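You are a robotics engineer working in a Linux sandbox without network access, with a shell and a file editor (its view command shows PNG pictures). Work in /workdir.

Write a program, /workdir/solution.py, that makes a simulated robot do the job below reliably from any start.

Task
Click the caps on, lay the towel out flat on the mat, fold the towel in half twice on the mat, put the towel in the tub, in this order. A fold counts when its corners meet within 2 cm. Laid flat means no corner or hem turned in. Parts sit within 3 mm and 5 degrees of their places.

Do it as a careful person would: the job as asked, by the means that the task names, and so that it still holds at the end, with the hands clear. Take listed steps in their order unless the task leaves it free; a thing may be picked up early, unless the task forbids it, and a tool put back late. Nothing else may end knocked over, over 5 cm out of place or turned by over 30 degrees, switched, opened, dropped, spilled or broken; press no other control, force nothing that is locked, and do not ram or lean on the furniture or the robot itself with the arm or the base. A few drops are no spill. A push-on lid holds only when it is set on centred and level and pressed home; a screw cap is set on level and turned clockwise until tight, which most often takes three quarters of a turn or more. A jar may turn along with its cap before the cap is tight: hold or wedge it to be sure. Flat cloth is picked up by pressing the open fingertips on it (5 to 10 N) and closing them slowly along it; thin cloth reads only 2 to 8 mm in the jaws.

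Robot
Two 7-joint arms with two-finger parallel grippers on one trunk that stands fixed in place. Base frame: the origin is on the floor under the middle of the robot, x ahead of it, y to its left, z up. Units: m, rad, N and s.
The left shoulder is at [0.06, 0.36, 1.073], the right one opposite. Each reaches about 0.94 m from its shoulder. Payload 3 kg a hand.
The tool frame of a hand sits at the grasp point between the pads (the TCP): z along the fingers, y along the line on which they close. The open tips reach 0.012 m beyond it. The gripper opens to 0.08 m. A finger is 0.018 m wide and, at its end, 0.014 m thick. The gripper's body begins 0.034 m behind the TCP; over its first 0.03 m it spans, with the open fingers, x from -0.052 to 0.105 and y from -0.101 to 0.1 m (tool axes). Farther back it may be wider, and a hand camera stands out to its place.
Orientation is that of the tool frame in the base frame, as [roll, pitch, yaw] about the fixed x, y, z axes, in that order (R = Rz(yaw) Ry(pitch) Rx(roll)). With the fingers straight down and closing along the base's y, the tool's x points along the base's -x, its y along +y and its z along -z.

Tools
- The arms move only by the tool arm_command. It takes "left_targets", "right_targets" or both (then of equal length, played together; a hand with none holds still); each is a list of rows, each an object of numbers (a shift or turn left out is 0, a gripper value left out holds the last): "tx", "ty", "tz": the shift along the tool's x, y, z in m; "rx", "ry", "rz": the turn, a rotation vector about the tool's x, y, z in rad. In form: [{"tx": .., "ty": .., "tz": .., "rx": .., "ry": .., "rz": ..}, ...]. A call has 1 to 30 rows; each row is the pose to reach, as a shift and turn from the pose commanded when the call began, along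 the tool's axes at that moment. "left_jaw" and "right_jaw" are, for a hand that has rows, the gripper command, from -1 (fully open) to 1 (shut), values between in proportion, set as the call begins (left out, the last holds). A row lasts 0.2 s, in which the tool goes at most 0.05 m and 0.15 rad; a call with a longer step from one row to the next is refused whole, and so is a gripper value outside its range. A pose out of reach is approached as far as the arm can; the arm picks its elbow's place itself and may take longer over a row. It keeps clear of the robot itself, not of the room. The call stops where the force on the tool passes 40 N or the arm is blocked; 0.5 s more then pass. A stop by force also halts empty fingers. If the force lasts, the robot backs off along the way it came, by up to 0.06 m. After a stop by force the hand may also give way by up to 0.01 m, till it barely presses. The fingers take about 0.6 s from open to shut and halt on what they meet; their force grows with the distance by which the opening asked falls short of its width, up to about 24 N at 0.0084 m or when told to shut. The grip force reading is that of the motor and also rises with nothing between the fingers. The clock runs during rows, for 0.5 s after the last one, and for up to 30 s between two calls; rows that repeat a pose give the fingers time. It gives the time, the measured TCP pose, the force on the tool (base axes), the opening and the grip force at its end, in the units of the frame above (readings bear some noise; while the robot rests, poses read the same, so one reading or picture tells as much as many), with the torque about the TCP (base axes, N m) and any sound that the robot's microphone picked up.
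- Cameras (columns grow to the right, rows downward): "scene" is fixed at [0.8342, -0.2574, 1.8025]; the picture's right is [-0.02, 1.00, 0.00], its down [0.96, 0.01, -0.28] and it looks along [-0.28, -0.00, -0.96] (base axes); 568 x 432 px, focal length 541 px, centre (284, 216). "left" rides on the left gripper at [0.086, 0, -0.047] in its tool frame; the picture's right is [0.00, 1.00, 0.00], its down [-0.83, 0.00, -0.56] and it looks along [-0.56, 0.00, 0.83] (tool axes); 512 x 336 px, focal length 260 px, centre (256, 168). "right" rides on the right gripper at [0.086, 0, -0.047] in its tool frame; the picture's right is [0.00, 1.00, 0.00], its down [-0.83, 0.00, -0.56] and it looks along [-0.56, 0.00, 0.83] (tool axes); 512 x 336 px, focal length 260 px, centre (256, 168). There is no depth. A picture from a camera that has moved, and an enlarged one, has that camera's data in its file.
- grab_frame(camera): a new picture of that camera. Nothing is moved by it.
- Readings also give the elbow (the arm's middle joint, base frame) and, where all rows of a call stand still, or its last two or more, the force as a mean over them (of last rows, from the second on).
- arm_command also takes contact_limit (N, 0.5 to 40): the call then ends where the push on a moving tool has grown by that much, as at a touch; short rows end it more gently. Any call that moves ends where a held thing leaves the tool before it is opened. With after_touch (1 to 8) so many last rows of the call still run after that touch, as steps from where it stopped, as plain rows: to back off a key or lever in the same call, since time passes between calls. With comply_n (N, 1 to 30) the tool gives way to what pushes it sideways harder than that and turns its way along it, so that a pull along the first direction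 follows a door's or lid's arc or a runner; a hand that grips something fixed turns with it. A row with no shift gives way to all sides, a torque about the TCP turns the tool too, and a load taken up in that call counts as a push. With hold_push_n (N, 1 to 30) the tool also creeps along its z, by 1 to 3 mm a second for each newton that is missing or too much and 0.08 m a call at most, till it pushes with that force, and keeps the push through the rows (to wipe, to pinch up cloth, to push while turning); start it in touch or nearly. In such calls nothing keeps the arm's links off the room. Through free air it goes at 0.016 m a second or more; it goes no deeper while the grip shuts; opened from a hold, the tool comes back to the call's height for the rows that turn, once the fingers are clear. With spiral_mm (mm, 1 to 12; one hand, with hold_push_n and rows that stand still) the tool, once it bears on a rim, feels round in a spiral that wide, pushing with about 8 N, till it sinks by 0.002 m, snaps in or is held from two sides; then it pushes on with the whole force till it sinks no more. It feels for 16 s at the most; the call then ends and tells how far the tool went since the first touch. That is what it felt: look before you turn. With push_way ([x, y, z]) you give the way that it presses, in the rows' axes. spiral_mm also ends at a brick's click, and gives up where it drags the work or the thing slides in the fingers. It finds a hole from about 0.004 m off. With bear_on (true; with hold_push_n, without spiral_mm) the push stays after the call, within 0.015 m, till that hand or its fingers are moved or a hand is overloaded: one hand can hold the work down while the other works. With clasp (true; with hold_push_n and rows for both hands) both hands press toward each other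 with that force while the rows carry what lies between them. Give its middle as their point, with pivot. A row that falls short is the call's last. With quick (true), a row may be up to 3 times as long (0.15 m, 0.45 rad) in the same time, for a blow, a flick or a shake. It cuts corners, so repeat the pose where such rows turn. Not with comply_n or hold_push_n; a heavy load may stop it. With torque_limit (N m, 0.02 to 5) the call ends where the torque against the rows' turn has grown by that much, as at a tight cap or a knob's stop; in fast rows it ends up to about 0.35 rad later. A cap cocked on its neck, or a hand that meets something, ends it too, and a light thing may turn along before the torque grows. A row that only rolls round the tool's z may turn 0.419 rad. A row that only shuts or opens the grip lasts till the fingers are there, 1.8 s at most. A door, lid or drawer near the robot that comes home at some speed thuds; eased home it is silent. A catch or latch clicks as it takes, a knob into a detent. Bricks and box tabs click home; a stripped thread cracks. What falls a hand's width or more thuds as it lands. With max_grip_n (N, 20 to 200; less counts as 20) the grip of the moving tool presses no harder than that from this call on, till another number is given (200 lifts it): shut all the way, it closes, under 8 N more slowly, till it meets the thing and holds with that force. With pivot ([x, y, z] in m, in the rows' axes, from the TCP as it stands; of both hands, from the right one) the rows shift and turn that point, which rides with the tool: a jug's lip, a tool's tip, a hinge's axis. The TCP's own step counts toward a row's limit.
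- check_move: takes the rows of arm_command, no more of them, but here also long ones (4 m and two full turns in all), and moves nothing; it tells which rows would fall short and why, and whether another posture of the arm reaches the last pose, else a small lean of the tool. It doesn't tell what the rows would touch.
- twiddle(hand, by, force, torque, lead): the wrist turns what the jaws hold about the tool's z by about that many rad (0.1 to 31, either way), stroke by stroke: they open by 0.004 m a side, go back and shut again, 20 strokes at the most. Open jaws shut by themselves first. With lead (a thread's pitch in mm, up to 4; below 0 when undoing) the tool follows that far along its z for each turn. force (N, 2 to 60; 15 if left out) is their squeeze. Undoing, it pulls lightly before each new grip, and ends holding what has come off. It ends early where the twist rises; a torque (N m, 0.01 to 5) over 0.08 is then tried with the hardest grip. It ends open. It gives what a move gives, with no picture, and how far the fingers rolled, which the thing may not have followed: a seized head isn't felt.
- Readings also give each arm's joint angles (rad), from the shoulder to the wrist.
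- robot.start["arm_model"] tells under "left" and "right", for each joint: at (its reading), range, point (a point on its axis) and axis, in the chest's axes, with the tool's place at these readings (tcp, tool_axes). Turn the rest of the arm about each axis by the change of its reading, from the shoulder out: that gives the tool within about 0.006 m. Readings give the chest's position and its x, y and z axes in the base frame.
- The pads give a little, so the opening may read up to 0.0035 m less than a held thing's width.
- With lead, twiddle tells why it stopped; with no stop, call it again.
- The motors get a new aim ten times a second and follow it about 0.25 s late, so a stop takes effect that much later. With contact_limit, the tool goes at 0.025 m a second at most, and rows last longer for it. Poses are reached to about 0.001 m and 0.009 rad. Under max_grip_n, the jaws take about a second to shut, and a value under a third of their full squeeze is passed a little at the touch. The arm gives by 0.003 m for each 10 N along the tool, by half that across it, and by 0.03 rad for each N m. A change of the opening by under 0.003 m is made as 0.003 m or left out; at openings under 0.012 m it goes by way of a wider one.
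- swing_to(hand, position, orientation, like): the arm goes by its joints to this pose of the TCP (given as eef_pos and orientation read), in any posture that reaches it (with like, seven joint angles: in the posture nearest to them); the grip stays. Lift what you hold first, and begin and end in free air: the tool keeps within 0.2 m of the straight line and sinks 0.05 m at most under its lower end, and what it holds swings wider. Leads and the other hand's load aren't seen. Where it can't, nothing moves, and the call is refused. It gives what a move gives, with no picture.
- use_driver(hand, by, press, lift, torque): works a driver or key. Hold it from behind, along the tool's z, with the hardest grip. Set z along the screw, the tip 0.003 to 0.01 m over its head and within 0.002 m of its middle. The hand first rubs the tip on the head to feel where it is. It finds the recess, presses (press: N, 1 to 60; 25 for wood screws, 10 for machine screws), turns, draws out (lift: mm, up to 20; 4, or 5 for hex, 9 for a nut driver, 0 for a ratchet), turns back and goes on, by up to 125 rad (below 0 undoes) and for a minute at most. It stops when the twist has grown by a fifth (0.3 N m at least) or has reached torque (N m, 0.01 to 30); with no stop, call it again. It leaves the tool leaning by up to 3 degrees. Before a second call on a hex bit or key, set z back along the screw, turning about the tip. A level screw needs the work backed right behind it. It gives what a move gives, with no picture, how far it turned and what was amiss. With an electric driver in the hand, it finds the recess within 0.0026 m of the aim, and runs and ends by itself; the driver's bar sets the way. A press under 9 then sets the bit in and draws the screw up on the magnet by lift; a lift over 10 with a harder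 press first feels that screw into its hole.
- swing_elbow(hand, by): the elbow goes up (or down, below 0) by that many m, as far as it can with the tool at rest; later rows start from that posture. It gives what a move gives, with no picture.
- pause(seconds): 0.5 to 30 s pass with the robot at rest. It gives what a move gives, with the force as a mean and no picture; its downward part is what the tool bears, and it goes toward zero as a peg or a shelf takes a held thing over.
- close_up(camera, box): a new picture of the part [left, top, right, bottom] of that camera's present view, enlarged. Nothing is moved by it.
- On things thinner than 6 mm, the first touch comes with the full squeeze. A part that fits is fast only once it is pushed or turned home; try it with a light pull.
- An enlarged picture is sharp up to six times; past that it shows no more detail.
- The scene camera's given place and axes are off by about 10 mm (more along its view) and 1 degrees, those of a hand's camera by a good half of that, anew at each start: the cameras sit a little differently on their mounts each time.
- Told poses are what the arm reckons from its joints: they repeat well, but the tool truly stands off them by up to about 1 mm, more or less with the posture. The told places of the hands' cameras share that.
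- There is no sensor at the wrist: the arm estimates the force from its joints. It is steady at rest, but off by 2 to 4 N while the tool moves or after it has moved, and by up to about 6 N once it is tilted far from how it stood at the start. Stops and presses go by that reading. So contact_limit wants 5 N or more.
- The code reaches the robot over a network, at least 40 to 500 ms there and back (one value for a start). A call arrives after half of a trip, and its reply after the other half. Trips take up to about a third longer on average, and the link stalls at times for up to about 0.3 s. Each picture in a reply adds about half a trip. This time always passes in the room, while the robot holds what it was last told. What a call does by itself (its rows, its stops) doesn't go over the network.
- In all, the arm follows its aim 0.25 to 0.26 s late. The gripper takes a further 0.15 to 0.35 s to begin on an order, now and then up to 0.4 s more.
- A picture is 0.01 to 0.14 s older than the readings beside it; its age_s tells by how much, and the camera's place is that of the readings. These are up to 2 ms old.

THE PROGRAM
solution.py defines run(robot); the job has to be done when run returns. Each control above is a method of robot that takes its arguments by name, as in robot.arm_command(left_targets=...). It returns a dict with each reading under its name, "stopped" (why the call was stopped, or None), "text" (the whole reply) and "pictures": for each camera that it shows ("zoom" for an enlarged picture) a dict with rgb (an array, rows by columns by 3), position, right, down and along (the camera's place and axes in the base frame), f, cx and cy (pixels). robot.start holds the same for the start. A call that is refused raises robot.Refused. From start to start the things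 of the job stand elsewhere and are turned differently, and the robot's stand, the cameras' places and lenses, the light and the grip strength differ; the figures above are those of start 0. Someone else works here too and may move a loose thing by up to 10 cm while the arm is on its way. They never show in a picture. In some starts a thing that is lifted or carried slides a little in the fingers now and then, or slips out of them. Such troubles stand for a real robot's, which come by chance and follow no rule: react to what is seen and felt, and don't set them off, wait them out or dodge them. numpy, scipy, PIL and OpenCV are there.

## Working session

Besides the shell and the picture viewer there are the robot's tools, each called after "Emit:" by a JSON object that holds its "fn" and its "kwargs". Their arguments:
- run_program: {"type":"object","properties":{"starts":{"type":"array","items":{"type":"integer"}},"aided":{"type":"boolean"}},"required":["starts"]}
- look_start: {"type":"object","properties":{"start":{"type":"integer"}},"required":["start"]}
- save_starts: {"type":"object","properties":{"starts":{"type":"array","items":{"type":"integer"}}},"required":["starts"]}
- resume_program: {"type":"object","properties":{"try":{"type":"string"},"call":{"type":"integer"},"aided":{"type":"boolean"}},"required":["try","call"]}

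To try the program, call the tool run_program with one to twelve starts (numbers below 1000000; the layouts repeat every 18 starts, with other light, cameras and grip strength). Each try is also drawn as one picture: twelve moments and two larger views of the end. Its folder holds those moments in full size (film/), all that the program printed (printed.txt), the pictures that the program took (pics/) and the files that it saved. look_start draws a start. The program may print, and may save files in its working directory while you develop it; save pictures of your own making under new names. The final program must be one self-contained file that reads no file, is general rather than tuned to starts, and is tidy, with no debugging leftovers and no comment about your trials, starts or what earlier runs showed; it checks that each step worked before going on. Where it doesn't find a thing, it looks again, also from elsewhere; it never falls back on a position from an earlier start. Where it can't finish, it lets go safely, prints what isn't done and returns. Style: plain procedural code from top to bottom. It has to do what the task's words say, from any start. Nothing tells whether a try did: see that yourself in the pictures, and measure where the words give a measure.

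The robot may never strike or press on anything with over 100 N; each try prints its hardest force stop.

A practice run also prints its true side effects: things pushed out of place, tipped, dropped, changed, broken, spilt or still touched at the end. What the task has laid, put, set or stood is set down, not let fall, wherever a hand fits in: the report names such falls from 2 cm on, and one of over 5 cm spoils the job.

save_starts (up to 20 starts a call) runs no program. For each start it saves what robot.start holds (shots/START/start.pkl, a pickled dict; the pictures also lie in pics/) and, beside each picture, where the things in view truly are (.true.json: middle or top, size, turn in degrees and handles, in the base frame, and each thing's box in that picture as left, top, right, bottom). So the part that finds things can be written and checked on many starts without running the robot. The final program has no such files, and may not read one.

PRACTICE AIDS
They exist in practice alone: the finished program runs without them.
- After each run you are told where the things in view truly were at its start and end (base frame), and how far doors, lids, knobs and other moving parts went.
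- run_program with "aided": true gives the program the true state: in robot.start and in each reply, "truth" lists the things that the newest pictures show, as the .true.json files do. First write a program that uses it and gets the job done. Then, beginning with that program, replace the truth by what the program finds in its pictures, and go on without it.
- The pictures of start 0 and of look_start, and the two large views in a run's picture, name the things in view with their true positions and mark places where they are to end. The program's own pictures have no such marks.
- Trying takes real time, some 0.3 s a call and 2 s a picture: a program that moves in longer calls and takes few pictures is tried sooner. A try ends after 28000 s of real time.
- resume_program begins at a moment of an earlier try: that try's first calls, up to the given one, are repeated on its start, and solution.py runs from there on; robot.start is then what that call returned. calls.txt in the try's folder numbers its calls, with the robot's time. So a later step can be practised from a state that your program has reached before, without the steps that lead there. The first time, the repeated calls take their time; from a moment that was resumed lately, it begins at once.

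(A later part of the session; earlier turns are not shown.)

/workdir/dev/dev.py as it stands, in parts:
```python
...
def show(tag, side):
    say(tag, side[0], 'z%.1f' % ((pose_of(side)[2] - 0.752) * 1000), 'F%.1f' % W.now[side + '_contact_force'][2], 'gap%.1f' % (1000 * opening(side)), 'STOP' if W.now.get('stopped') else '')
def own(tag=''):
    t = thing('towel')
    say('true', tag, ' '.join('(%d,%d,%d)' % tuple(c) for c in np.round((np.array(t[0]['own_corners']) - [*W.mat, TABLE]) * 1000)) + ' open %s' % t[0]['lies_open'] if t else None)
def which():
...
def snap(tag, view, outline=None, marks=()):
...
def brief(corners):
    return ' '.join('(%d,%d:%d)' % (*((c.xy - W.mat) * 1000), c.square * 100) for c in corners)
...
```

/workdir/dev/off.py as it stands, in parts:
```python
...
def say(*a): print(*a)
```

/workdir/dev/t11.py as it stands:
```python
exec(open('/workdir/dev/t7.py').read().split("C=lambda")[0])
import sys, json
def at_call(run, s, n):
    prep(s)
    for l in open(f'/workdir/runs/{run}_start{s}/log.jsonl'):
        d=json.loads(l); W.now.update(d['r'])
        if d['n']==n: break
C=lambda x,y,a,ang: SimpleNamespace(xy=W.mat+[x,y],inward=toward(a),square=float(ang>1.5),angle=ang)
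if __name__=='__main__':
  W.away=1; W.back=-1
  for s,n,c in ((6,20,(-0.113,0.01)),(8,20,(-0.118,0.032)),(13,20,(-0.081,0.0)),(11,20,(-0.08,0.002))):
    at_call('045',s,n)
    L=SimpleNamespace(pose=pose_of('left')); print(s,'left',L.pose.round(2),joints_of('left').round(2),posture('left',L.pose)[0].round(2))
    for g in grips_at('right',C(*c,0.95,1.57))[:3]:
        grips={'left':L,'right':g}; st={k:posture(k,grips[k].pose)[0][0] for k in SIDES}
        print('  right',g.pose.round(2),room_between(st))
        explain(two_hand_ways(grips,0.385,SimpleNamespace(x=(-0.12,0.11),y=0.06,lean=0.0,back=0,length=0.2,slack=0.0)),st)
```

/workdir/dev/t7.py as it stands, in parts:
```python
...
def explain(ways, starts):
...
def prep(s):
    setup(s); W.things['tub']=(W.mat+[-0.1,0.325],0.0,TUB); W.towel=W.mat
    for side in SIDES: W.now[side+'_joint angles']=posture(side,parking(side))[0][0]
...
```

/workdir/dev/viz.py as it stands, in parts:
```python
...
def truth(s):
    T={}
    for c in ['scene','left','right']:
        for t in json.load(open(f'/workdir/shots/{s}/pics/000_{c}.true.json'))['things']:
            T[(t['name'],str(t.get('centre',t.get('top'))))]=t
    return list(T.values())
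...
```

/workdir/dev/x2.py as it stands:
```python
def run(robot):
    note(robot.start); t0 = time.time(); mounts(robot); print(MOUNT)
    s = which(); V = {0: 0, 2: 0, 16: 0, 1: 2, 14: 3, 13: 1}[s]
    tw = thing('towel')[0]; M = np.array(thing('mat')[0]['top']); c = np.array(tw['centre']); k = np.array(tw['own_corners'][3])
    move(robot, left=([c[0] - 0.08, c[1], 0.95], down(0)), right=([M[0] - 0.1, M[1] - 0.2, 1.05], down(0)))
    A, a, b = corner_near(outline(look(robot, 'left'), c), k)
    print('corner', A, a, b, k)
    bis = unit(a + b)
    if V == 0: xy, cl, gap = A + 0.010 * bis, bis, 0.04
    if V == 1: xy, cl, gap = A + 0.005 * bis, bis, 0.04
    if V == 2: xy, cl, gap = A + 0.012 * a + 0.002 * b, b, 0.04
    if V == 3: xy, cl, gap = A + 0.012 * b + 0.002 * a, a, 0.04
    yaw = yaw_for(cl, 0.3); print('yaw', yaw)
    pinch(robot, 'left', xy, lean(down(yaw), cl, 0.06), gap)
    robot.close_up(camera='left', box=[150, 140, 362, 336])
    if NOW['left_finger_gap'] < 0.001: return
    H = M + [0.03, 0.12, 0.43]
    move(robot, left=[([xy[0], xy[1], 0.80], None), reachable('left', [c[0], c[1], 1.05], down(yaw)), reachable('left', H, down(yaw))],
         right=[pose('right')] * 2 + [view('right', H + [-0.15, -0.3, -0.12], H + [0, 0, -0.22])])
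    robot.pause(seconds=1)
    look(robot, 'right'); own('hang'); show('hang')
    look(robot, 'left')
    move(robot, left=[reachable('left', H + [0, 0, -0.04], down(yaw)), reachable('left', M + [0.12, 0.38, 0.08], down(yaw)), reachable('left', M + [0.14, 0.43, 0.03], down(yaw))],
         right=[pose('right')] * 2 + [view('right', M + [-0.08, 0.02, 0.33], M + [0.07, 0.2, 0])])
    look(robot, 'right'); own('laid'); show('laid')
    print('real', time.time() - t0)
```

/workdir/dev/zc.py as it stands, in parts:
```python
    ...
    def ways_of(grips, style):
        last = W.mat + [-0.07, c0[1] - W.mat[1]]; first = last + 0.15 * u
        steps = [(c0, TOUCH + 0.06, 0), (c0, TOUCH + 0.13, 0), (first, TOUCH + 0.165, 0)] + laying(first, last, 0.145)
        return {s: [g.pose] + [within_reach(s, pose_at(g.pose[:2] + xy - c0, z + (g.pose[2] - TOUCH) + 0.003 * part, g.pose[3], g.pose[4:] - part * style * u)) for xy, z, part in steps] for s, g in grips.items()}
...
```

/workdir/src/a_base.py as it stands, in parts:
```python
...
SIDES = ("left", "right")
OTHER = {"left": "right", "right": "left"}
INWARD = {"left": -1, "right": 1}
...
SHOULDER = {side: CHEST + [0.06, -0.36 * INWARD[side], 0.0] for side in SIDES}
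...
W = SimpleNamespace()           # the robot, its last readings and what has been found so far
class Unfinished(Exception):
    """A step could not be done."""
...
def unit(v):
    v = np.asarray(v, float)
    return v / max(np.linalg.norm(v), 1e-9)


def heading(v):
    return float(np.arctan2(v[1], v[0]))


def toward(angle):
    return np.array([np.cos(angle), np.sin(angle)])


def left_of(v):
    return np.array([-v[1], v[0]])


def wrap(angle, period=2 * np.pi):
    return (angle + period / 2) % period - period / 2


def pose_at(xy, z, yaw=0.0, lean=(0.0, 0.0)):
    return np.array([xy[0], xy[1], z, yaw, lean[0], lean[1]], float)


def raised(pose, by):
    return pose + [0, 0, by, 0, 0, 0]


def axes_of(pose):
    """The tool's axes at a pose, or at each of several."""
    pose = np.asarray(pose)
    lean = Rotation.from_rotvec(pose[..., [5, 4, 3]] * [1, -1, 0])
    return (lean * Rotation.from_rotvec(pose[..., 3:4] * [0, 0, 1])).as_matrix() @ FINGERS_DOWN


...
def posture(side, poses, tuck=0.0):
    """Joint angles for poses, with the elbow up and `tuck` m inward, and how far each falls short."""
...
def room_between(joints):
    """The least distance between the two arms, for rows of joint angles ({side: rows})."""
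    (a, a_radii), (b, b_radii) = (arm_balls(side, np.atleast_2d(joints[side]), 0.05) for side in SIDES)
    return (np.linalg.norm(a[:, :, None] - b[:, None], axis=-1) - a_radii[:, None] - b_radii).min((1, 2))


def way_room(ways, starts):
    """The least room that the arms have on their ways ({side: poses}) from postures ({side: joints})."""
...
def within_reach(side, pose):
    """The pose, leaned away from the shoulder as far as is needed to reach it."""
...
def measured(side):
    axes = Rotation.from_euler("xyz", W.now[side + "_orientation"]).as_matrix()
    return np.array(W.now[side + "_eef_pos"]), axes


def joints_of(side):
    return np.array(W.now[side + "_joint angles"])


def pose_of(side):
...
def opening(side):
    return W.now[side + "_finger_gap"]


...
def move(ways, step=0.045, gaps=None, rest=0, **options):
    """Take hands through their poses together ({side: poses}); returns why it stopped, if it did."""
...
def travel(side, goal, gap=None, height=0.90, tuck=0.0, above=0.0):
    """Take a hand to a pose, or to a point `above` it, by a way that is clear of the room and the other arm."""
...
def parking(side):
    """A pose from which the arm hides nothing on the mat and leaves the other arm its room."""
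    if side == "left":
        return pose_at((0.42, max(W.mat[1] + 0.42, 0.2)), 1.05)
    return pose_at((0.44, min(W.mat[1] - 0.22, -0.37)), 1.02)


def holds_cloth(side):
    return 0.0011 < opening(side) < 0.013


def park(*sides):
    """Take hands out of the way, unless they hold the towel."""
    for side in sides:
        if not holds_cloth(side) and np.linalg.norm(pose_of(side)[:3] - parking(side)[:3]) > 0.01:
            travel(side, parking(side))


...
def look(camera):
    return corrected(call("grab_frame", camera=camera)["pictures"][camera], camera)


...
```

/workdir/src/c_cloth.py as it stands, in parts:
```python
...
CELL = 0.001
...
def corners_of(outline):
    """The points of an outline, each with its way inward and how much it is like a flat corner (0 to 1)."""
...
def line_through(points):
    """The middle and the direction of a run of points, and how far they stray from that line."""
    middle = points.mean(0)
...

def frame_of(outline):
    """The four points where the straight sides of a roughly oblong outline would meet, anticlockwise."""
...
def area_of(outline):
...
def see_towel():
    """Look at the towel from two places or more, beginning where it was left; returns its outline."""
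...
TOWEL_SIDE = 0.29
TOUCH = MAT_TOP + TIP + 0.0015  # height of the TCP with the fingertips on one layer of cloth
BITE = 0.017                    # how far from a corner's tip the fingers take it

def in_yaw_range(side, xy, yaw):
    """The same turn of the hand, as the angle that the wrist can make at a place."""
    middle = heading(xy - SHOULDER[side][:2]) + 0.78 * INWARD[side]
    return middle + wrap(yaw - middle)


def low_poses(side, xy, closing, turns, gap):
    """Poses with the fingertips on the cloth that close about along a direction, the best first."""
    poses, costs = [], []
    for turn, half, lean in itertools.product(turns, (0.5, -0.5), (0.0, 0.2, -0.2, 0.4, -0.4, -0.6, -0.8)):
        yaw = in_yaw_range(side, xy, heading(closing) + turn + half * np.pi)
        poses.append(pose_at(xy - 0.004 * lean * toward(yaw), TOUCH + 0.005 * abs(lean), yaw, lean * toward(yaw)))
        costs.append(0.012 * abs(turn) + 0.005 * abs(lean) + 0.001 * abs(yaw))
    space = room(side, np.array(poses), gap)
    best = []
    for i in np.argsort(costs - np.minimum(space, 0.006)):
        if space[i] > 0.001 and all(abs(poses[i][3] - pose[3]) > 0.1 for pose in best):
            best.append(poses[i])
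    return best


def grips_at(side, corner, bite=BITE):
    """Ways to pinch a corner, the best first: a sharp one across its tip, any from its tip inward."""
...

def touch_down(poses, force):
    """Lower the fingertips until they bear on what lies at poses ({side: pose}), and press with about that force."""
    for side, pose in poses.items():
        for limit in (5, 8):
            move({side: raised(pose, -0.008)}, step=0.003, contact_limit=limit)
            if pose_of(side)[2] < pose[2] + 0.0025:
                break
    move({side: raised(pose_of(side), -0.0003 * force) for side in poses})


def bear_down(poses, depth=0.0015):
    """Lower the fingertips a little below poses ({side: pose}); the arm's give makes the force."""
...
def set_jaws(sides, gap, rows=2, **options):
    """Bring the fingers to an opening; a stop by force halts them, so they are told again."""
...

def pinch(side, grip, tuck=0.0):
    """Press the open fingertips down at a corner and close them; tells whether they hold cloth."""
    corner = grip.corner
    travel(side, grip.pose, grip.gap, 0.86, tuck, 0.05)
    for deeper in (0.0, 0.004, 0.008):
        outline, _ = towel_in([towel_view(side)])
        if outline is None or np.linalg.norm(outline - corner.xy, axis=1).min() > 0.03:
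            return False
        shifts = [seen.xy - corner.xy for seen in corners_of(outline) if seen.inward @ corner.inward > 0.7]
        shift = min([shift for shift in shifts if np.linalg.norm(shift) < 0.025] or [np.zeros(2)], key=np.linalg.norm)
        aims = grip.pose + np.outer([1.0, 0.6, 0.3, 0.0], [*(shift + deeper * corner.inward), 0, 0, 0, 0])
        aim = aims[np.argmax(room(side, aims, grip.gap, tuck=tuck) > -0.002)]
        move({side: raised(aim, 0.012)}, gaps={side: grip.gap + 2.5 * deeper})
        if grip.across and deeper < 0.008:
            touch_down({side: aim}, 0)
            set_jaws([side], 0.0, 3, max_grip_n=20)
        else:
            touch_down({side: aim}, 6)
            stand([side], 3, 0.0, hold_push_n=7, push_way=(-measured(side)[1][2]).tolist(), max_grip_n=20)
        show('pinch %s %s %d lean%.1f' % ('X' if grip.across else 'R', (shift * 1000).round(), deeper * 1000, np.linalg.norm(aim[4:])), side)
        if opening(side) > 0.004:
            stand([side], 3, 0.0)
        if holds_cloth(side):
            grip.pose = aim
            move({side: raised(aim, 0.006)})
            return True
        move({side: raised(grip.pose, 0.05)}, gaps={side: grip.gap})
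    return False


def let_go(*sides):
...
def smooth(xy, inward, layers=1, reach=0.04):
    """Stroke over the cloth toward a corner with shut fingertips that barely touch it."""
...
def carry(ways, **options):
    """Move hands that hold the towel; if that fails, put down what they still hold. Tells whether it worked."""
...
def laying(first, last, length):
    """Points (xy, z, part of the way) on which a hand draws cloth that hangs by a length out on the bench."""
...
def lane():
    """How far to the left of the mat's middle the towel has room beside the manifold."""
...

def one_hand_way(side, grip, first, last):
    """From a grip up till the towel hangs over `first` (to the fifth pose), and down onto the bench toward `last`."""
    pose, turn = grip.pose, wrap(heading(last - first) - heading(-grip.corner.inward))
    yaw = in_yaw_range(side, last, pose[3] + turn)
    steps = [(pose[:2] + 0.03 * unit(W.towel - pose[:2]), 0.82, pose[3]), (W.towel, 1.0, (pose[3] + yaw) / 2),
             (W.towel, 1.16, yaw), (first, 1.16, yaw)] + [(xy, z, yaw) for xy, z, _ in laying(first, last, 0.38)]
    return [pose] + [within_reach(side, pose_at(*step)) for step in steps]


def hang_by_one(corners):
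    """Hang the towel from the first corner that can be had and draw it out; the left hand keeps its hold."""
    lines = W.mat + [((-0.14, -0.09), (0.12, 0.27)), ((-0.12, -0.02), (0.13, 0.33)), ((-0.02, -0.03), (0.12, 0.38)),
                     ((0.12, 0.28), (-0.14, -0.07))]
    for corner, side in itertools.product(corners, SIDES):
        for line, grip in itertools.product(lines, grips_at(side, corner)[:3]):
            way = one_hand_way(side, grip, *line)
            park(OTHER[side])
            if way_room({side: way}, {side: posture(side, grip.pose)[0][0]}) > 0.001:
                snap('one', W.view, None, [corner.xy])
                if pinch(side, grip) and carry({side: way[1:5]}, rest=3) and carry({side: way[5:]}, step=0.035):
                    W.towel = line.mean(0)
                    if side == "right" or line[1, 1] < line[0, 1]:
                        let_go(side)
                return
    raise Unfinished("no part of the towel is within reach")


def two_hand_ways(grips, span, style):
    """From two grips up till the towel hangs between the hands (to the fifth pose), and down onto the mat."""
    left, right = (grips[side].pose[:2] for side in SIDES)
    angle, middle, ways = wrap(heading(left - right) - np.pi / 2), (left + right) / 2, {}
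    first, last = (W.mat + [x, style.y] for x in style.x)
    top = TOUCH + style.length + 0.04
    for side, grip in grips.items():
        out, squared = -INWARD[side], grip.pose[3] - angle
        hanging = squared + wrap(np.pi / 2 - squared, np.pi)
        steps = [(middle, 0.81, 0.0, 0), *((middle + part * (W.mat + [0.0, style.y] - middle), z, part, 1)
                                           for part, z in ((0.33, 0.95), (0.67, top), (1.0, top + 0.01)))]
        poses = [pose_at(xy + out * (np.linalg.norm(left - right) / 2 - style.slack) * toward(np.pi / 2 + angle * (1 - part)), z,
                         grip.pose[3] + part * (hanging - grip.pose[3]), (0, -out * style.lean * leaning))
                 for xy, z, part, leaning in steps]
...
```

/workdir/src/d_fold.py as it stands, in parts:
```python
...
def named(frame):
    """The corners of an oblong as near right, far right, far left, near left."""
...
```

View /workdir/pics/m.png

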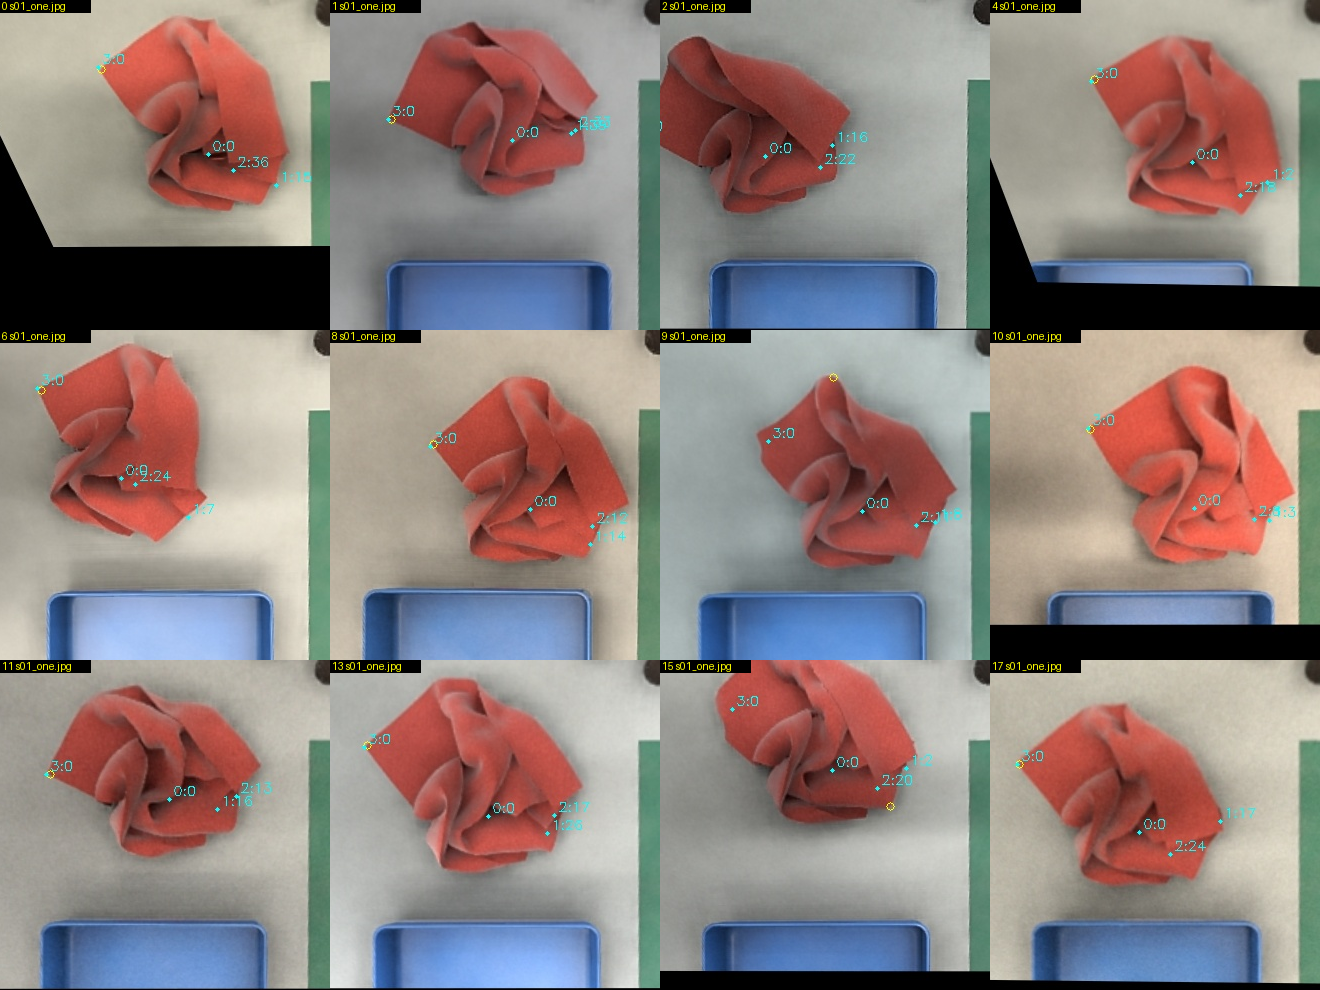

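```bash
cd /workdir; cp src/c_cloth.py dev/c_cloth_v3.py; python3 - <<'E'
s=open('src/c_cloth.py').read()
a=s.index('def in_yaw_range'); b=s.index('def low_poses')
s=s[:a]+'''def middle_yaw(side, xy):
    """The turn of the hand at a place that leaves the wrist as far to go either way."""
    return heading(xy - SHOULDER[side][:2]) + 0.78 * INWARD[side]


def in_yaw_range(side, xy, yaw):
    """The same turn of the hand, as the angle that the wrist can make at a place."""
    return middle_yaw(side, xy) + wrap(yaw - middle_yaw(side, xy))


def holding_pose(side, xy, z, yaw, lean=(0.0, 0.0)):
    """A pose for a hand with cloth in it, turned and leaned as the arm needs to get there."""
    yaw = np.clip(yaw, middle_yaw(side, xy) - 2.65, middle_yaw(side, xy) + 2.65)
    return within_reach(side, pose_at(xy, z, yaw, lean))


'''+s[b:]
a=s.index('def touch_down')
s=s[:a]+'''def hem_grips(side, xy, along):
    """Ways to pinch up a ridge across a hem, the best first."""
    return [SimpleNamespace(pose=pose, gap=0.056, corner=None) for pose in low_poses(side, xy, along, (0.0,), 0.056)]


'''+s[a:]
s=s.replace('''    """Press the open fingertips down at a corner and close them; tells whether they hold cloth."""
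    corner = grip.corner
    travel(side, grip.pose, grip.gap, 0.86, tuck, 0.05)
''','''    """Press the open fingertips down at a corner or a hem and close them; tells whether they hold cloth."""
    corner = grip.corner
    travel(side, grip.pose, grip.gap, 0.86, tuck, 0.05)
    if corner is None:
        return pinch_ridges({side: grip})
''')
a=s.index('def pinch(')
s=s[:a]+'''def pinch_ridges(grips):
    """With the hands above their grips ({side: grip}), pinch up the flat cloth; tells whether all of them hold it."""
    for depth in (0.0015, 0.003, 0.0045):
        empty = {side: grip for side, grip in grips.items() if not holds_cloth(side)}
        if empty:
            move({side: raised(grip.pose, 0.02) for side, grip in empty.items()}, gaps={side: grip.gap for side, grip in empty.items()}, rest=2)
            bear_down({side: grip.pose for side, grip in empty.items()}, depth)
            set_jaws(empty, 0.0, max_grip_n=20)
            for side in empty: show('ridge %.1f' % (1000 * depth), side)
    return all(map(holds_cloth, grips))


'''+s[a:]
a=s.index('def one_hand_way')
s=s[:a]+'''def one_hand_way(side, grip, first, last):
    """From a grip up till the towel hangs over `first` (to the fifth pose), and down onto the bench toward `last`."""
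    pose, turn = grip.pose, wrap(heading(last - first) - heading(-grip.corner.inward))
    yaw = in_yaw_range(side, last, pose[3] + turn)
    steps = [(pose[:2] + 0.03 * unit(W.towel - pose[:2]), 0.82, pose[3]), (W.towel, 1.0, (pose[3] + yaw) / 2),
             (W.towel, 1.16, yaw), (first, 1.16, yaw)] + [(xy, z, yaw) for xy, z, _ in laying(first, last, 0.38)]
    return [pose] + [holding_pose(side, *step) for step in steps]


def hang_by_one(corners):
    """Hang the towel from the first corner that can be had and draw it out; the left hand keeps its hold."""
    lines = W.mat + [((-0.14, -0.09), (0.12, 0.27)), ((-0.12, -0.02), (0.13, 0.33)), ((-0.02, -0.03), (0.12, 0.38)),
                     ((0.12, 0.28), (-0.14, -0.07))]
    for corner, side in itertools.product(corners, SIDES):
        park(OTHER[side])
        grips = sorted(grips_at(side, corner)[:4], key=lambda grip: np.cos(grip.pose[3] - heading(corner.inward)) < 0)
        for line, grip in itertools.product(lines, grips):
            way = one_hand_way(side, grip, *line)
            if way_room({side: way}, {side: posture(side, grip.pose)[0][0]}) > 0.001:
                snap('one', W.view, None, [corner.xy])
                if pinch(side, grip) and carry({side: way[1:5]}, rest=3) and carry({side: way[5:]}, step=0.035):
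                    W.towel = line.mean(0)
                    if side == "right" or line[1, 1] < line[0, 1]:
                        let_go(side)
                return
    raise Unfinished("no part of the towel is within reach")


def two_hand_ways(grips, span, style):
    """From two grips up till the towel hangs between the hands (to the fifth pose), and down onto the mat."""
    left, right = (grips[side].pose[:2] for side in SIDES)
    angle, middle, ways = wrap(heading(left - right) - np.pi / 2), (left + right) / 2, {}
    first, last = (W.mat + [x, style.y] for x in style.x)
    top = TOUCH + style.length + 0.04
    for side, grip in grips.items():
        out, squared = -INWARD[side], grip.pose[3] - angle
        hanging = squared + wrap(np.pi / 2 - squared, np.pi)
        steps = [(middle, 0.81, 0.0, 0), *((middle + part * (W.mat + [0.0, style.y] - middle), z, part, 1)
                                           for part, z in ((0.33, 0.95), (0.67, top), (1.0, top + 0.01)))]
        steps = [(xy + out * (np.linalg.norm(left - right) / 2 - style.slack) * toward(np.pi / 2 + angle * (1 - part)), z,
                  grip.pose[3] + part * (hanging - grip.pose[3]), (0, -out * style.lean * leaning))
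                 for xy, z, part, leaning in steps]
        steps += [(xy + [0, out * span / 2], z, hanging + part * style.back * (squared - hanging),
                   (0, -out * style.lean * (1 - part)))
                  for xy, z, part in [(first, top, 0.0)] + laying(first, last, style.length)]
        ways[side] = [grip.pose] + [holding_pose(side, *step) for step in steps]
    return ways


def lay_styles(pair):
    """Ways to draw the hanging towel onto the mat, the best first: with the same face up, the tips lie as they did."""
    if not pair.by_hem:
        return [SimpleNamespace(x=x, y=y, lean=lean, back=0, length=0.2, slack=0.0)
                for x, y in (((-0.1, 0.14), 0.08), ((-0.12, 0.11), 0.07), ((-0.12, 0.12), 0.1), ((-0.12, 0.11), 0.05)) for lean in (0.0, 0.45)]
    away, back = [(-0.2, 0.125), (-0.17, 0.13)], [(0.19, -0.135), (0.16, -0.16), (0.13, -0.18)]
    return [SimpleNamespace(x=x, y=lane(), lean=lean, back=1 if (x in away) == pair.trails_near else -1, length=0.265, slack=0.01)
            for x in (away + back if pair.trails_near else back + away) for lean in (0.0, 0.45)]


def stretch():
    """Draw the hands apart until the cloth between them is taut; returns their distance."""
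    here = {side: pose_of(side) for side in SIDES}
    line = here["left"][:2] - here["right"][:2]
    more = (0.33 - np.linalg.norm(line)) * unit(line)
    move({side: here[side] - [*(INWARD[side] * more / 2), 0, 0, 0, 0] for side in SIDES}, step=0.004, contact_limit=5)
    return np.linalg.norm(pose_of("left")[:3] - pose_of("right")[:3])


def pairs_of(outline, corners, by_hem):
    """Pairs of corners (for the left and the right hand) at the ends of a hem or of a diagonal, the best first."""
    pairs, lefts = [], corners
    if holds_cloth("left"):
        held = pose_of("left")[:2]
        inward = unit(outline.mean(0) - held)
        lefts = [SimpleNamespace(xy=held - BITE * inward, inward=inward, angle=1.0, square=0.5)]
    for a, b in itertools.product(lefts, corners):
        span, angle = np.linalg.norm(a.xy - b.xy), abs(wrap(heading(a.xy - b.xy) - np.pi / 2))
        off = (outline - b.xy) @ left_of(unit(a.xy - b.xy))
        bulge, blunt = min(off.max(), -off.min()), max(a.angle, 1.7) + max(b.angle, 1.7) - 3.4
        if by_hem:
            fits = 0.24 < span < 0.315 and bulge < 0.03 and blunt < 0.6
            merit = a.square + b.square - 12 * abs(span - 0.285) - 30 * bulge - blunt - 0.2 * angle + 0.3 * (off.mean() > 0)
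        else:
            fits, merit = span > 0.36 and b.square > 0.1 and bulge > 0.03, span
        if fits and angle < 2.0:
            pairs.append(SimpleNamespace(corners={"left": a, "right": b}, span=span, by_hem=by_hem, merit=merit,
                                         trails_near=off.mean() > 0))
    return sorted(pairs, key=lambda pair: -pair.merit)


def beside_corner(outline, corner):
    """Grips for the right hand on the hems beside a corner: hung from there, the two layers do not end alike."""
    grips = []
    for way in (1, -1):
        middle, along, stray = line_through(outline[(corner.index + way * np.arange(10, 100)) % len(outline)])
        if stray < 0.005:
            grips += hem_grips("right", middle + (W.aside - 0.055) * along + 0.02 * way * left_of(along), along)
    return grips


def plan_two_hands(options, styles, ways_of):
    """One of each hand's grips, the right elbow's tuck and the first style for which the arms have room, or None."""
    choices = []
    for choice, tuck in itertools.product(sorted(itertools.product(*(range(len(options[side])) for side in SIDES)), key=sum),
                                          (0.0, 0.12)):
        grips = {side: options[side][i] for side, i in zip(SIDES, choice)}
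        starts = {side: posture(side, grips[side].pose, tuck * (side == "right"))[0][0] for side in SIDES}
        if room_between(starts)[0] > 0.015:
            choices.append((grips, tuck, starts))
        if len(choices) == 6:
            break
    for style, (grips, tuck, starts) in itertools.product(styles, choices):
        if way_room(ways_of(grips, style), starts) > 0.001:
            return grips, tuck, style
    return None


def take_both(grips, tuck):
    park("right")
    return (holds_cloth("left") or pinch("left", grips["left"])) and pinch("right", grips["right"], tuck)


def apart(poses):
    return np.linalg.norm(poses["left"][:3] - poses["right"][:3])


def hang_by_two(outline, pair):
    """Hang the towel from two places and draw it down onto the mat; tells whether the hands could try."""
    options = {"left": [SimpleNamespace(pose=pose_of("left"))] if holds_cloth("left") else grips_at("left", pair.corners["left"]),
               "right": grips_at("right", pair.corners["right"]) if pair.by_hem else beside_corner(outline, pair.corners["right"])}
    plan = plan_two_hands(options, lay_styles(pair), lambda grips, style: two_hand_ways(grips, apart({side: grip.pose for side, grip in grips.items()}), style))
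    say('pair %.3f %.3f' % (pair.merit, pair.span), [len(o) for o in options.values()], plan and plan[1:])
    if plan is None:
        return False
    grips, tuck, style = plan
    snap('two', W.view, None, [g.pose[:2] for g in grips.values()])
    if not take_both(grips, tuck):
        return True
    W.towel = W.mat + [0.0, style.y]
    if not carry({side: way[1:5] for side, way in two_hand_ways(grips, pair.span, style).items()}):
        return True
    span = stretch() - 0.006 if pair.by_hem else apart({side: pose_of(side) for side in SIDES})
    look('scene'); own('hang %.3f' % span)
    starts, options = {side: joints_of(side) for side in SIDES}, []
    for style in [style] + lay_styles(pair):
        ways = {side: [pose_of(side)] + way[5:] for side, way in two_hand_ways(grips, span, style).items()}
        options.append((min(way_room(ways, starts), 0.001), ways))
        if options[-1][0] == 0.001:
            break
    space, ways = max(options, key=lambda option: option[0])
    say('lay', space, style)
    if carry({side: way[1] for side, way in ways.items()}, rest=3) and carry({side: way[2:] for side, way in ways.items()}, step=0.03):
        let_go(*(SIDES if pair.by_hem else ["right"]))
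    return True


def spread_towel():
    """Lay the towel out flat on the mat; returns its corners."""
    last = None
    for _ in range(W.rounds):
        outline = see_towel()
        corners, frame, cover = corners_of(outline), frame_of(outline), area_of(outline) / TOWEL_SIDE ** 2
        sides = np.linalg.norm(frame - np.roll(frame, 1, 0), axis=1)
        lacking = np.linalg.norm(outline - frame[:, None], axis=-1).min(1)
        say('SEEN %.3f' % cover, sides.round(3), lacking.round(3), brief(corners)); own()
        if cover > 0.93 and abs(sides - TOWEL_SIDE).max() < 0.014 and lacking.max() < 0.03 and abs(frame - W.mat).max() < 0.19:
            snap('flat', W.view, outline, frame)
            if lacking.max() < 0.007:
                return frame
            if last != "smooth":
                for corner in named(frame):
                    if np.linalg.norm(outline - corner.xy, axis=1).min() > 0.005:
                        smooth(corner.xy, corner.inward)
                last = "smooth"
                continue
        hems = pairs_of(outline, corners, True)[:3] if last == "diagonal" or cover > 0.6 else []
        if any(hang_by_two(outline, pair) for pair in hems):
            last = "hem" if not holds_cloth("left") else last
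        elif any(hang_by_two(outline, pair) for pair in pairs_of(outline, corners, False)[:2]):
            last = "diagonal"
        elif holds_cloth("left"):
            snap('letgo', W.view, outline)
            let_go("left")
        else:
            start = W.mat + [0.12, 0.3] if last == "one" else W.towel
            hang_by_one(sorted(corners, key=lambda corner: -corner.square - 6 * np.linalg.norm(corner.xy - start) + 0.2 * abs(corner.angle - 1.57)))
            last = "one"
    outline = see_towel(); snap('last', W.view, outline); own('last')
    raise Unfinished("the towel does not lie flat")
'''
open('src/c_cloth.py','w').write(s)
E
cat > dev/t12.py <<'E'
exec(open('/workdir/dev/t11.py').read().split("if __name__")[0])
import time
W.aside=0.075
for s in (0,1,2,4,6,8,10,11,13,17):
    at_call('045',s,14); 
    g=pose_of('left'); print(s,'first grip yaw',g[3].round(2), end=' ')
    at_call('045',s,20); print('kite yaw',pose_of('left')[3].round(2))
E
cat dev/off.py; python3 dev/t12.py
```

```text
# offline harness: load the sources into one namespace
import glob, json, pickle, sys
import numpy as np
from PIL import Image
src = ''.join(open(f).read() for f in sorted(glob.glob('/workdir/src/[a-y]_*.py')))
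exec(compile(src, 'src', 'exec'), globals())
np.set_printoptions(precision=4, suppress=True, linewidth=200)
def pic(path):
    d = json.load(open(path[:-4] + '.json'))
    d = {k: (np.array(v) if isinstance(v, list) else v) for k, v in d.items()}
    d['rgb'] = np.array(Image.open(path).convert('RGB'))
    return d
def load(run):
    vars(W).update(pickle.load(open(f'/workdir/runs/{run}/state.pkl', 'rb')))
def logs(run):
    return [json.loads(l) for l in open(f'/workdir/runs/{run}/log.jsonl')]
def say(*a): print(*a)
0 first grip yaw -1.54 kite yaw -1.99
1 first grip yaw -1.24 kite yaw -2.19
2 first grip yaw 1.86 kite yaw 1.24
4 first grip yaw 1.3 kite yaw 0.94
6 first grip yaw 1.25 kite yaw 0.95
8 first grip yaw 1.45 kite yaw 0.95
10 first grip yaw -1.81 kite yaw -2.19
11 first grip yaw -1.24 kite yaw -2.18
13 first grip yaw -1.68 kite yaw -2.19
17 first grip yaw -1.66 kite yaw -2.19
```

```bash
cd /workdir; cat > dev/t12.py <<'E'
exec(open('/workdir/dev/t11.py').read().split("if __name__")[0])
import time
W.aside=0.075
def poly(P):
    P=np.array(P,float)+W.mat
    if cv2.contourArea(np.float32(P),True)<0: P=P[::-1]
    ring=np.vstack([P,P[:1]]); way=np.r_[0,np.cumsum(np.linalg.norm(np.diff(ring,axis=0),axis=1))]
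    return np.stack([np.interp(np.arange(0,way[-1],CELL),way,c) for c in ring.T],1)
def put(side,pose,joints,gap):
    W.now[side+'_eef_pos']=pose[:3]; W.now[side+'_orientation']=Rotation.from_matrix(axes_of(pose)).as_euler('xyz'); W.now[side+'_joint angles']=joints; W.now[side+'_finger_gap']=gap
def plan(outline,by_hem):
    for pair in pairs_of(outline,corners_of(outline),by_hem)[:3]:
        options = {"left": [SimpleNamespace(pose=pose_of("left"))] if holds_cloth("left") else grips_at("left", pair.corners["left"]),
               "right": grips_at("right", pair.corners["right"]) if pair.by_hem else beside_corner(outline, pair.corners["right"])}
        wf=lambda grips, style: two_hand_ways(grips, apart({side: grip.pose for side, grip in grips.items()}), style)
        t0=time.time(); p=plan_two_hands(options,lay_styles(pair),wf)
        print('    ',[np.round(c.xy-W.mat,2).tolist() for c in pair.corners.values()],[len(o) for o in options.values()], p and ([g.pose[3].round(2) for g in p[0].values()], np.round(p[0]['right'].pose[:2]-W.mat,2),p[1],p[2].x,round(p[2].y,3),p[2].lean,p[2].back), '%.1fs'%(time.time()-t0))
        if p: return wf(p[0],p[2])
        if all(options.values()):
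            grips={k:o[0] for k,o in options.items()}
            for st in lay_styles(pair)[2:4]: explain(wf(grips,st),{k:posture(k,grips[k].pose)[0][0] for k in SIDES})
for s in map(int,sys.argv[1:]):
    prep(s); t=[t for t in viz.truth(s) if t['name']=='towel'][0]; A=np.array(t['own_corners'][3][:2]); W.towel=np.array(t['centre'][:2])
    c=SimpleNamespace(xy=A,inward=unit(W.towel-A),angle=1.57,square=1)
    lines = W.mat + [((-0.14, -0.09), (0.12, 0.27)), ((-0.12, -0.02), (0.13, 0.33)), ((-0.02, -0.03), (0.12, 0.38))]
    grips = sorted(grips_at('left', c)[:6], key=lambda grip: np.cos(grip.pose[3] - heading(c.inward)) < 0)
    for line,grip in itertools.product(lines,grips):
        way=one_hand_way('left',grip,*line)
        if way_room({'left':way},{'left':posture('left',grip.pose)[0][0]})>0.001: break
    else: print(s,'no kite'); continue
    print(s,'kite',[g.pose[3].round(2) for g in grips],grip.pose[3:].round(2),(line-W.mat).round(2).tolist(),way[-1][3].round(2))
    put('left',way[-1],posture('left',way[-1])[0][0],0.002)
    d=unit(line[0]-line[1]); n=left_of(d); a=line[1]-W.mat-0.017*d; tail=a+0.405*d
    ways=plan(poly([a,tail-0.095*d+0.095*n,tail,tail-0.095*d-0.095*n]),False)
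    if not ways: continue
    put('left',ways['left'][-1],posture('left',ways['left'][-1])[0][0],0.002)
    a=ways['left'][-1][:2]-W.mat+[0,0.017]; B=a+0.29*toward(-np.pi/2-0.89); Cc=B+0.29*toward(-0.89)
    ways=plan(poly([a,B,Cc,a+[0,-0.365]]),True)
    if not ways: continue
    W.now['left_finger_gap']=0.08; W.now['left_joint angles']=posture('left',parking('left'))[0][0]
    m=(ways['left'][-1][:2]+ways['right'][-1][:2])/2-W.mat; m[0]+=0.133*(1 if m[0]<0 else -1)
    plan(poly([m+0.145*np.array(k) for k in ((1,1),(-1,1),(-1,-1),(1,-1))]),True)
E
(python3 dev/t12.py 0 1 2 3 4 5 6 7 8 > /tmp/a.txt &  python3 dev/t12.py 9 10 11 12 13 14 15 16 17 > /tmp/b.txt; wait); cat /tmp/a.txt /tmp/b.txt | sed 's/np.float64//g' | cut -c1-170
```

```text
0 kite [(-2.08), (-2.28), (1.06), (0.86), (0.66), (1.46)] [-2.08  0.1   0.17] [[-0.14, -0.09], [0.12, 0.27]] -2.2
     [[0.13, 0.28], [-0.11, -0.04]] [1, 4] ([(-2.2), (-1.41)], array([-0.04, -0.01]), 0.0, (-0.1, 0.14), 0.08, 0.0, 0) 0.4s
     [[0.15, 0.26], [-0.09, 0.08]] [1, 10] ([(-1.57), (-0.1)], array([-0.07,  0.07]), 0.0, (0.19, -0.135), 0.0, 0.0, 1) 0.5s
     [[0.14, 0.14], [0.14, -0.15]] [5, 10] ([(-0.79), (-0.79)], array([ 0.13, -0.13]), 0.0, (-0.2, 0.125), 0.0, 0.0, 1) 0.8s
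1 kite [(-1.55), (-1.35), (-1.75), (1.6), (1.4), (1.8)] [-1.55  0.   -0.  ] [[-0.12, -0.02], [0.13, 0.33]] -2.19
     [[0.14, 0.34], [-0.1, 0.01]] [1, 4] ([(-2.19), (-1.41)], array([-0.03,  0.05]), 0.0, (-0.1, 0.14), 0.08, 0.0, 0) 0.4s
     [[0.15, 0.26], [-0.09, 0.08]] [1, 10] ([(-1.57), (-0.1)], array([-0.07,  0.07]), 0.0, (0.19, -0.135), 0.0, 0.0, 1) 0.4s
     [[0.14, 0.14], [0.14, -0.15]] [10, 9] ([(0.79), (-0.99)], array([ 0.13, -0.13]), 0.0, (-0.2, 0.125), 0.0, 0.0, 1) 1.2s
2 kite [(-1.61), (-1.41), (1.53), (1.33), (1.73), (1.13)] [1.53 0.   0.  ] [[-0.02, -0.03], [0.12, 0.38]] 1.24
     [[0.13, 0.4], [-0.01, 0.01]] [1, 4] ([(1.24), (-1.11)], array([0.05, 0.06]), 0.0, (-0.1, 0.14), 0.08, 0.0, 0) 0.4s
     [[0.15, 0.26], [-0.09, 0.08]] [1, 10] ([(1.46), (-0.1)], array([-0.07,  0.07]), 0.0, (0.19, -0.135), 0.033, 0.0, 1) 0.4s
     [[0.14, 0.18], [0.14, -0.11]] [10, 10] ([(0.79), (2.36)], array([ 0.13, -0.1 ]), 0.0, (-0.2, 0.125), 0.033, 0.0, 1) 1.1s
3 kite [(-2.43), (-2.23), (-2.63), (0.72), (0.52), (0.92)] [-2.43 -0.   -0.  ] [[-0.12, -0.02], [0.13, 0.33]] -2.19
     [[0.14, 0.34], [-0.1, 0.01]] [1, 4] ([(-2.19), (-1.41)], array([-0.03,  0.05]), 0.0, (-0.1, 0.14), 0.08, 0.0, 0) 0.3s
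     [[0.15, 0.26], [-0.09, 0.08]] [1, 10] ([(-1.57), (-0.1)], array([-0.07,  0.07]), 0.0, (0.19, -0.135), 0.0, 0.0, 1) 0.4s
     [[0.14, 0.14], [0.14, -0.15]] [10, 10] ([(0.79), (-0.79)], array([ 0.13, -0.13]), 0.0, (-0.2, 0.125), 0.0, 0.0, 1) 0.4s
4 kite [(-2.11), (-1.91), (-2.31), (1.03), (0.83), (1.23)] [-2.11 -0.   -0.  ] [[-0.02, -0.03], [0.12, 0.38]] -1.9
     [[0.13, 0.4], [-0.01, 0.01]] [1, 4] ([(-1.9), (-1.11)], array([0.05, 0.06]), 0.0, (-0.1, 0.14), 0.08, 0.0, 0) 0.4s
     [[0.15, 0.26], [-0.09, 0.08]] [1, 10] ([(-1.57), (-0.1)], array([-0.07,  0.07]), 0.0, (0.19, -0.135), 0.0, 0.0, 1) 0.6s
     [[0.14, 0.15], [0.14, -0.15]] [8, 10] ([(-0.79), (-0.79)], array([ 0.13, -0.13]), 0.0, (-0.2, 0.125), 0.0, 0.0, 1) 0.4s
5 kite [(-2.24), (-2.04), (-2.44), (0.9), (0.7), (1.1)] [-2.24 -0.   -0.  ] [[-0.02, -0.03], [0.12, 0.38]] -1.9
     [[0.13, 0.4], [-0.01, 0.01]] [1, 4] ([(-1.9), (-1.11)], array([0.05, 0.06]), 0.0, (-0.1, 0.14), 0.08, 0.0, 0) 0.4s
     [[0.15, 0.26], [-0.09, 0.08]] [1, 10] ([(-1.57), (-0.1)], array([-0.07,  0.07]), 0.0, (0.19, -0.135), 0.0, 0.0, 1) 0.6s
     [[0.14, 0.14], [0.14, -0.15]] [10, 10] ([(0.79), (-0.79)], array([ 0.13, -0.13]), 0.0, (-0.2, 0.125), 0.0, 0.0, 1) 0.4s
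6 kite [(-2.21), (-2.01), (-2.41), (0.93), (0.73), (1.13)] [-2.21 -0.   -0.  ] [[-0.02, -0.03], [0.12, 0.38]] -1.9
     [[0.13, 0.4], [-0.01, 0.01]] [1, 4] ([(-1.9), (-1.11)], array([0.05, 0.06]), 0.0, (-0.1, 0.14), 0.08, 0.0, 0) 0.4s
     [[0.15, 0.26], [-0.09, 0.08]] [1, 10] ([(-1.57), (-0.1)], array([-0.07,  0.07]), 0.0, (0.19, -0.135), 0.0, 0.0, 1) 0.5s
     [[0.14, 0.15], [0.14, -0.15]] [8, 9] ([(-0.79), (-0.79)], array([ 0.13, -0.13]), 0.0, (-0.2, 0.125), 0.0, 0.0, 1) 0.6s
7 kite [(-2.01), (-1.81), (-2.21), (1.13), (0.93), (1.33)] [-2.01 -0.   -0.  ] [[-0.14, -0.09], [0.12, 0.27]] -2.2
     [[0.13, 0.28], [-0.11, -0.04]] [1, 4] ([(-2.2), (-1.41)], array([-0.04, -0.01]), 0.0, (-0.1, 0.14), 0.08, 0.0, 0) 0.5s
     [[0.15, 0.26], [-0.09, 0.08]] [1, 10] ([(-1.57), (-0.1)], array([-0.07,  0.07]), 0.0, (0.19, -0.135), 0.0, 0.0, 1) 0.5s
     [[0.14, 0.15], [0.14, -0.14]] [3, 10] ([(0.39), (-0.79)], array([ 0.13, -0.13]), 0.0, (-0.2, 0.125), 0.0, 0.0, 1) 0.7s
8 kite [(-1.98), (-1.78), (-2.18), (1.16), (0.96), (1.36)] [-1.98 -0.   -0.  ] [[-0.02, -0.03], [0.12, 0.38]] -1.9
     [[0.13, 0.4], [-0.01, 0.01]] [1, 4] ([(-1.9), (-1.11)], array([0.05, 0.06]), 0.0, (-0.1, 0.14), 0.08, 0.0, 0) 0.4s
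     [[0.15, 0.26], [-0.09, 0.08]] [1, 10] ([(-1.57), (-0.1)], array([-0.07,  0.07]), 0.0, (0.19, -0.135), 0.0, 0.0, 1) 0.4s
     [[0.14, 0.14], [0.14, -0.14]] [10, 10] ([(0.79), (-0.79)], array([ 0.13, -0.13]), 0.0, (-0.2, 0.125), 0.0, 0.0, 1) 0.4s
9 kite [(-2.04), (-1.84), (-2.24), (1.1), (0.9), (1.3)] [-2.04 -0.   -0.  ] [[-0.12, -0.02], [0.13, 0.33]] -2.19
     [[0.14, 0.34], [-0.1, 0.01]] [1, 4] ([(-2.19), (-1.41)], array([-0.03,  0.05]), 0.0, (-0.1, 0.14), 0.08, 0.0, 0) 0.4s
     [[0.15, 0.26], [-0.09, 0.08]] [1, 10] ([(-1.57), (-0.1)], array([-0.07,  0.07]), 0.0, (0.19, -0.135), 0.0, 0.0, 1) 0.5s
     [[0.14, 0.15], [0.14, -0.14]] [10, 10] ([(0.79), (-0.79)], array([ 0.13, -0.13]), 0.0, (-0.2, 0.125), 0.0, 0.0, 1) 0.4s
10 kite [(-2.07), (-1.87), (-2.27), (1.07), (0.87), (1.27)] [-2.07 -0.   -0.  ] [[-0.12, -0.02], [0.13, 0.33]] -2.19
     [[0.14, 0.34], [-0.1, 0.01]] [1, 4] ([(-2.19), (-1.41)], array([-0.03,  0.05]), 0.0, (-0.1, 0.14), 0.08, 0.0, 0) 0.6s
     [[0.15, 0.26], [-0.09, 0.08]] [1, 10] ([(-1.57), (-0.1)], array([-0.07,  0.07]), 0.0, (0.19, -0.135), 0.018, 0.0, 1) 0.7s
     [[0.14, 0.16], [0.14, -0.13]] [2, 10] ([(-3.93), (-0.79)], array([ 0.13, -0.11]), 0.0, (-0.2, 0.125), 0.018, 0.0, 1) 0.5s
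11 kite [(-1.6), (-1.4), (-1.8), (1.55), (1.35), (1.75)] [-1.6 -0.  -0. ] [[-0.12, -0.02], [0.13, 0.33]] -2.19
     [[0.14, 0.34], [-0.1, 0.01]] [1, 4] ([(-2.19), (-1.41)], array([-0.03,  0.05]), 0.0, (-0.1, 0.14), 0.08, 0.0, 0) 0.4s
     [[0.15, 0.26], [-0.09, 0.08]] [1, 10] ([(-1.57), (-0.1)], array([-0.07,  0.07]), 0.0, (0.19, -0.135), 0.0, 0.0, 1) 0.4s
     [[0.14, 0.15], [0.14, -0.14]] [10, 10] ([(0.79), (-0.79)], array([ 0.13, -0.13]), 0.0, (-0.2, 0.125), 0.0, 0.0, 1) 0.4s
12 kite [(-1.94), (-1.74), (-2.14), (1.2), (1.0), (1.4)] [-1.94 -0.   -0.  ] [[-0.14, -0.09], [0.12, 0.27]] -2.2
     [[0.13, 0.28], [-0.11, -0.04]] [1, 4] ([(-2.2), (-1.41)], array([-0.04, -0.01]), 0.0, (-0.1, 0.14), 0.08, 0.0, 0) 0.5s
     [[0.15, 0.26], [-0.09, 0.08]] [1, 10] ([(-1.57), (-0.1)], array([-0.07,  0.07]), 0.0, (0.19, -0.135), 0.014, 0.0, 1) 0.5s
     [[0.14, 0.16], [0.14, -0.13]] [8, 10] ([(-0.79), (-0.79)], array([ 0.13, -0.12]), 0.0, (-0.2, 0.125), 0.014, 0.0, 1) 0.5s
13 kite [(-1.93), (-1.73), (-2.13), (1.21), (1.01), (1.41)] [-1.93 -0.   -0.  ] [[-0.12, -0.02], [0.13, 0.33]] -2.19
     [[0.14, 0.34], [-0.1, 0.01]] [1, 4] ([(-2.19), (-1.41)], array([-0.03,  0.05]), 0.0, (-0.1, 0.14), 0.08, 0.0, 0) 0.5s
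     [[0.15, 0.26], [-0.09, 0.08]] [1, 10] ([(-1.57), (-0.1)], array([-0.07,  0.07]), 0.0, (0.19, -0.135), 0.023, 0.0, 1) 0.4s
     [[0.14, 0.17], [0.14, -0.12]] [10, 3] ([(0.79), (0.44)], array([ 0.13, -0.11]), 0.0, (-0.2, 0.125), 0.023, 0.0, 1) 0.4s
14 kite [(-1.56), (-1.36), (-1.76), (1.58), (1.38), (1.78)] [-1.56  0.   -0.  ] [[-0.12, -0.02], [0.13, 0.33]] -2.19
     [[0.14, 0.34], [-0.1, 0.01]] [1, 4] ([(-2.19), (-1.41)], array([-0.03,  0.05]), 0.0, (-0.1, 0.14), 0.08, 0.0, 0) 0.4s
     [[0.15, 0.26], [-0.09, 0.08]] [1, 10] ([(-1.57), (-0.1)], array([-0.07,  0.07]), 0.0, (0.19, -0.135), 0.0, 0.0, 1) 0.4s
     [[0.14, 0.15], [0.14, -0.14]] [10, 10] ([(0.79), (-0.79)], array([ 0.13, -0.13]), 0.0, (-0.2, 0.125), 0.0, 0.0, 1) 0.4s
15 kite [(-1.97), (-1.77), (-2.17), (1.17), (0.97), (1.37)] [-1.97 -0.   -0.  ] [[-0.02, -0.03], [0.12, 0.38]] -1.9
     [[0.13, 0.4], [-0.01, 0.01]] [1, 4] ([(-1.9), (-1.11)], array([0.05, 0.06]), 0.0, (-0.1, 0.14), 0.08, 0.0, 0) 0.4s
     [[0.15, 0.26], [-0.09, 0.08]] [1, 10] ([(-1.57), (-0.1)], array([-0.07,  0.07]), 0.0, (0.19, -0.135), 0.0, 0.0, 1) 0.4s
     [[0.14, 0.14], [0.14, -0.15]] [8, 10] ([(-0.79), (-0.79)], array([ 0.13, -0.13]), 0.0, (-0.2, 0.125), 0.0, 0.0, 1) 0.4s
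16 kite [(-1.88), (-1.68), (-2.08), (1.26), (1.06), (1.46)] [-1.88 -0.   -0.  ] [[-0.12, -0.02], [0.13, 0.33]] -2.19
     [[0.14, 0.34], [-0.1, 0.01]] [1, 4] ([(-2.19), (-1.41)], array([-0.03,  0.05]), 0.0, (-0.1, 0.14), 0.08, 0.0, 0) 0.4s
     [[0.15, 0.26], [-0.09, 0.08]] [1, 10] ([(-1.57), (-0.1)], array([-0.07,  0.07]), 0.0, (0.19, -0.135), 0.0, 0.0, 1) 0.4s
     [[0.14, 0.14], [0.14, -0.15]] [10, 10] ([(0.79), (-0.79)], array([ 0.13, -0.13]), 0.0, (-0.2, 0.125), 0.0, 0.0, 1) 0.4s
17 kite [(-1.95), (-2.15), (-1.75), (1.19), (0.99), (1.39)] [-1.95  0.07  0.19] [[-0.14, -0.09], [0.12, 0.27]] -2.2
     [[0.13, 0.28], [-0.11, -0.04]] [1, 4] ([(-2.2), (-1.41)], array([-0.04, -0.01]), 0.0, (-0.1, 0.14), 0.08, 0.0, 0) 0.4s
     [[0.15, 0.26], [-0.09, 0.08]] [1, 10] ([(-1.57), (-0.1)], array([-0.07,  0.07]), 0.0, (0.19, -0.135), 0.0, 0.0, 1) 0.6s
     [[0.14, 0.14], [0.14, -0.15]] [6, 10] ([(0.59), (-0.79)], array([ 0.13, -0.13]), 0.0, (-0.2, 0.125), 0.0, 0.0, 1) 1.0s
```

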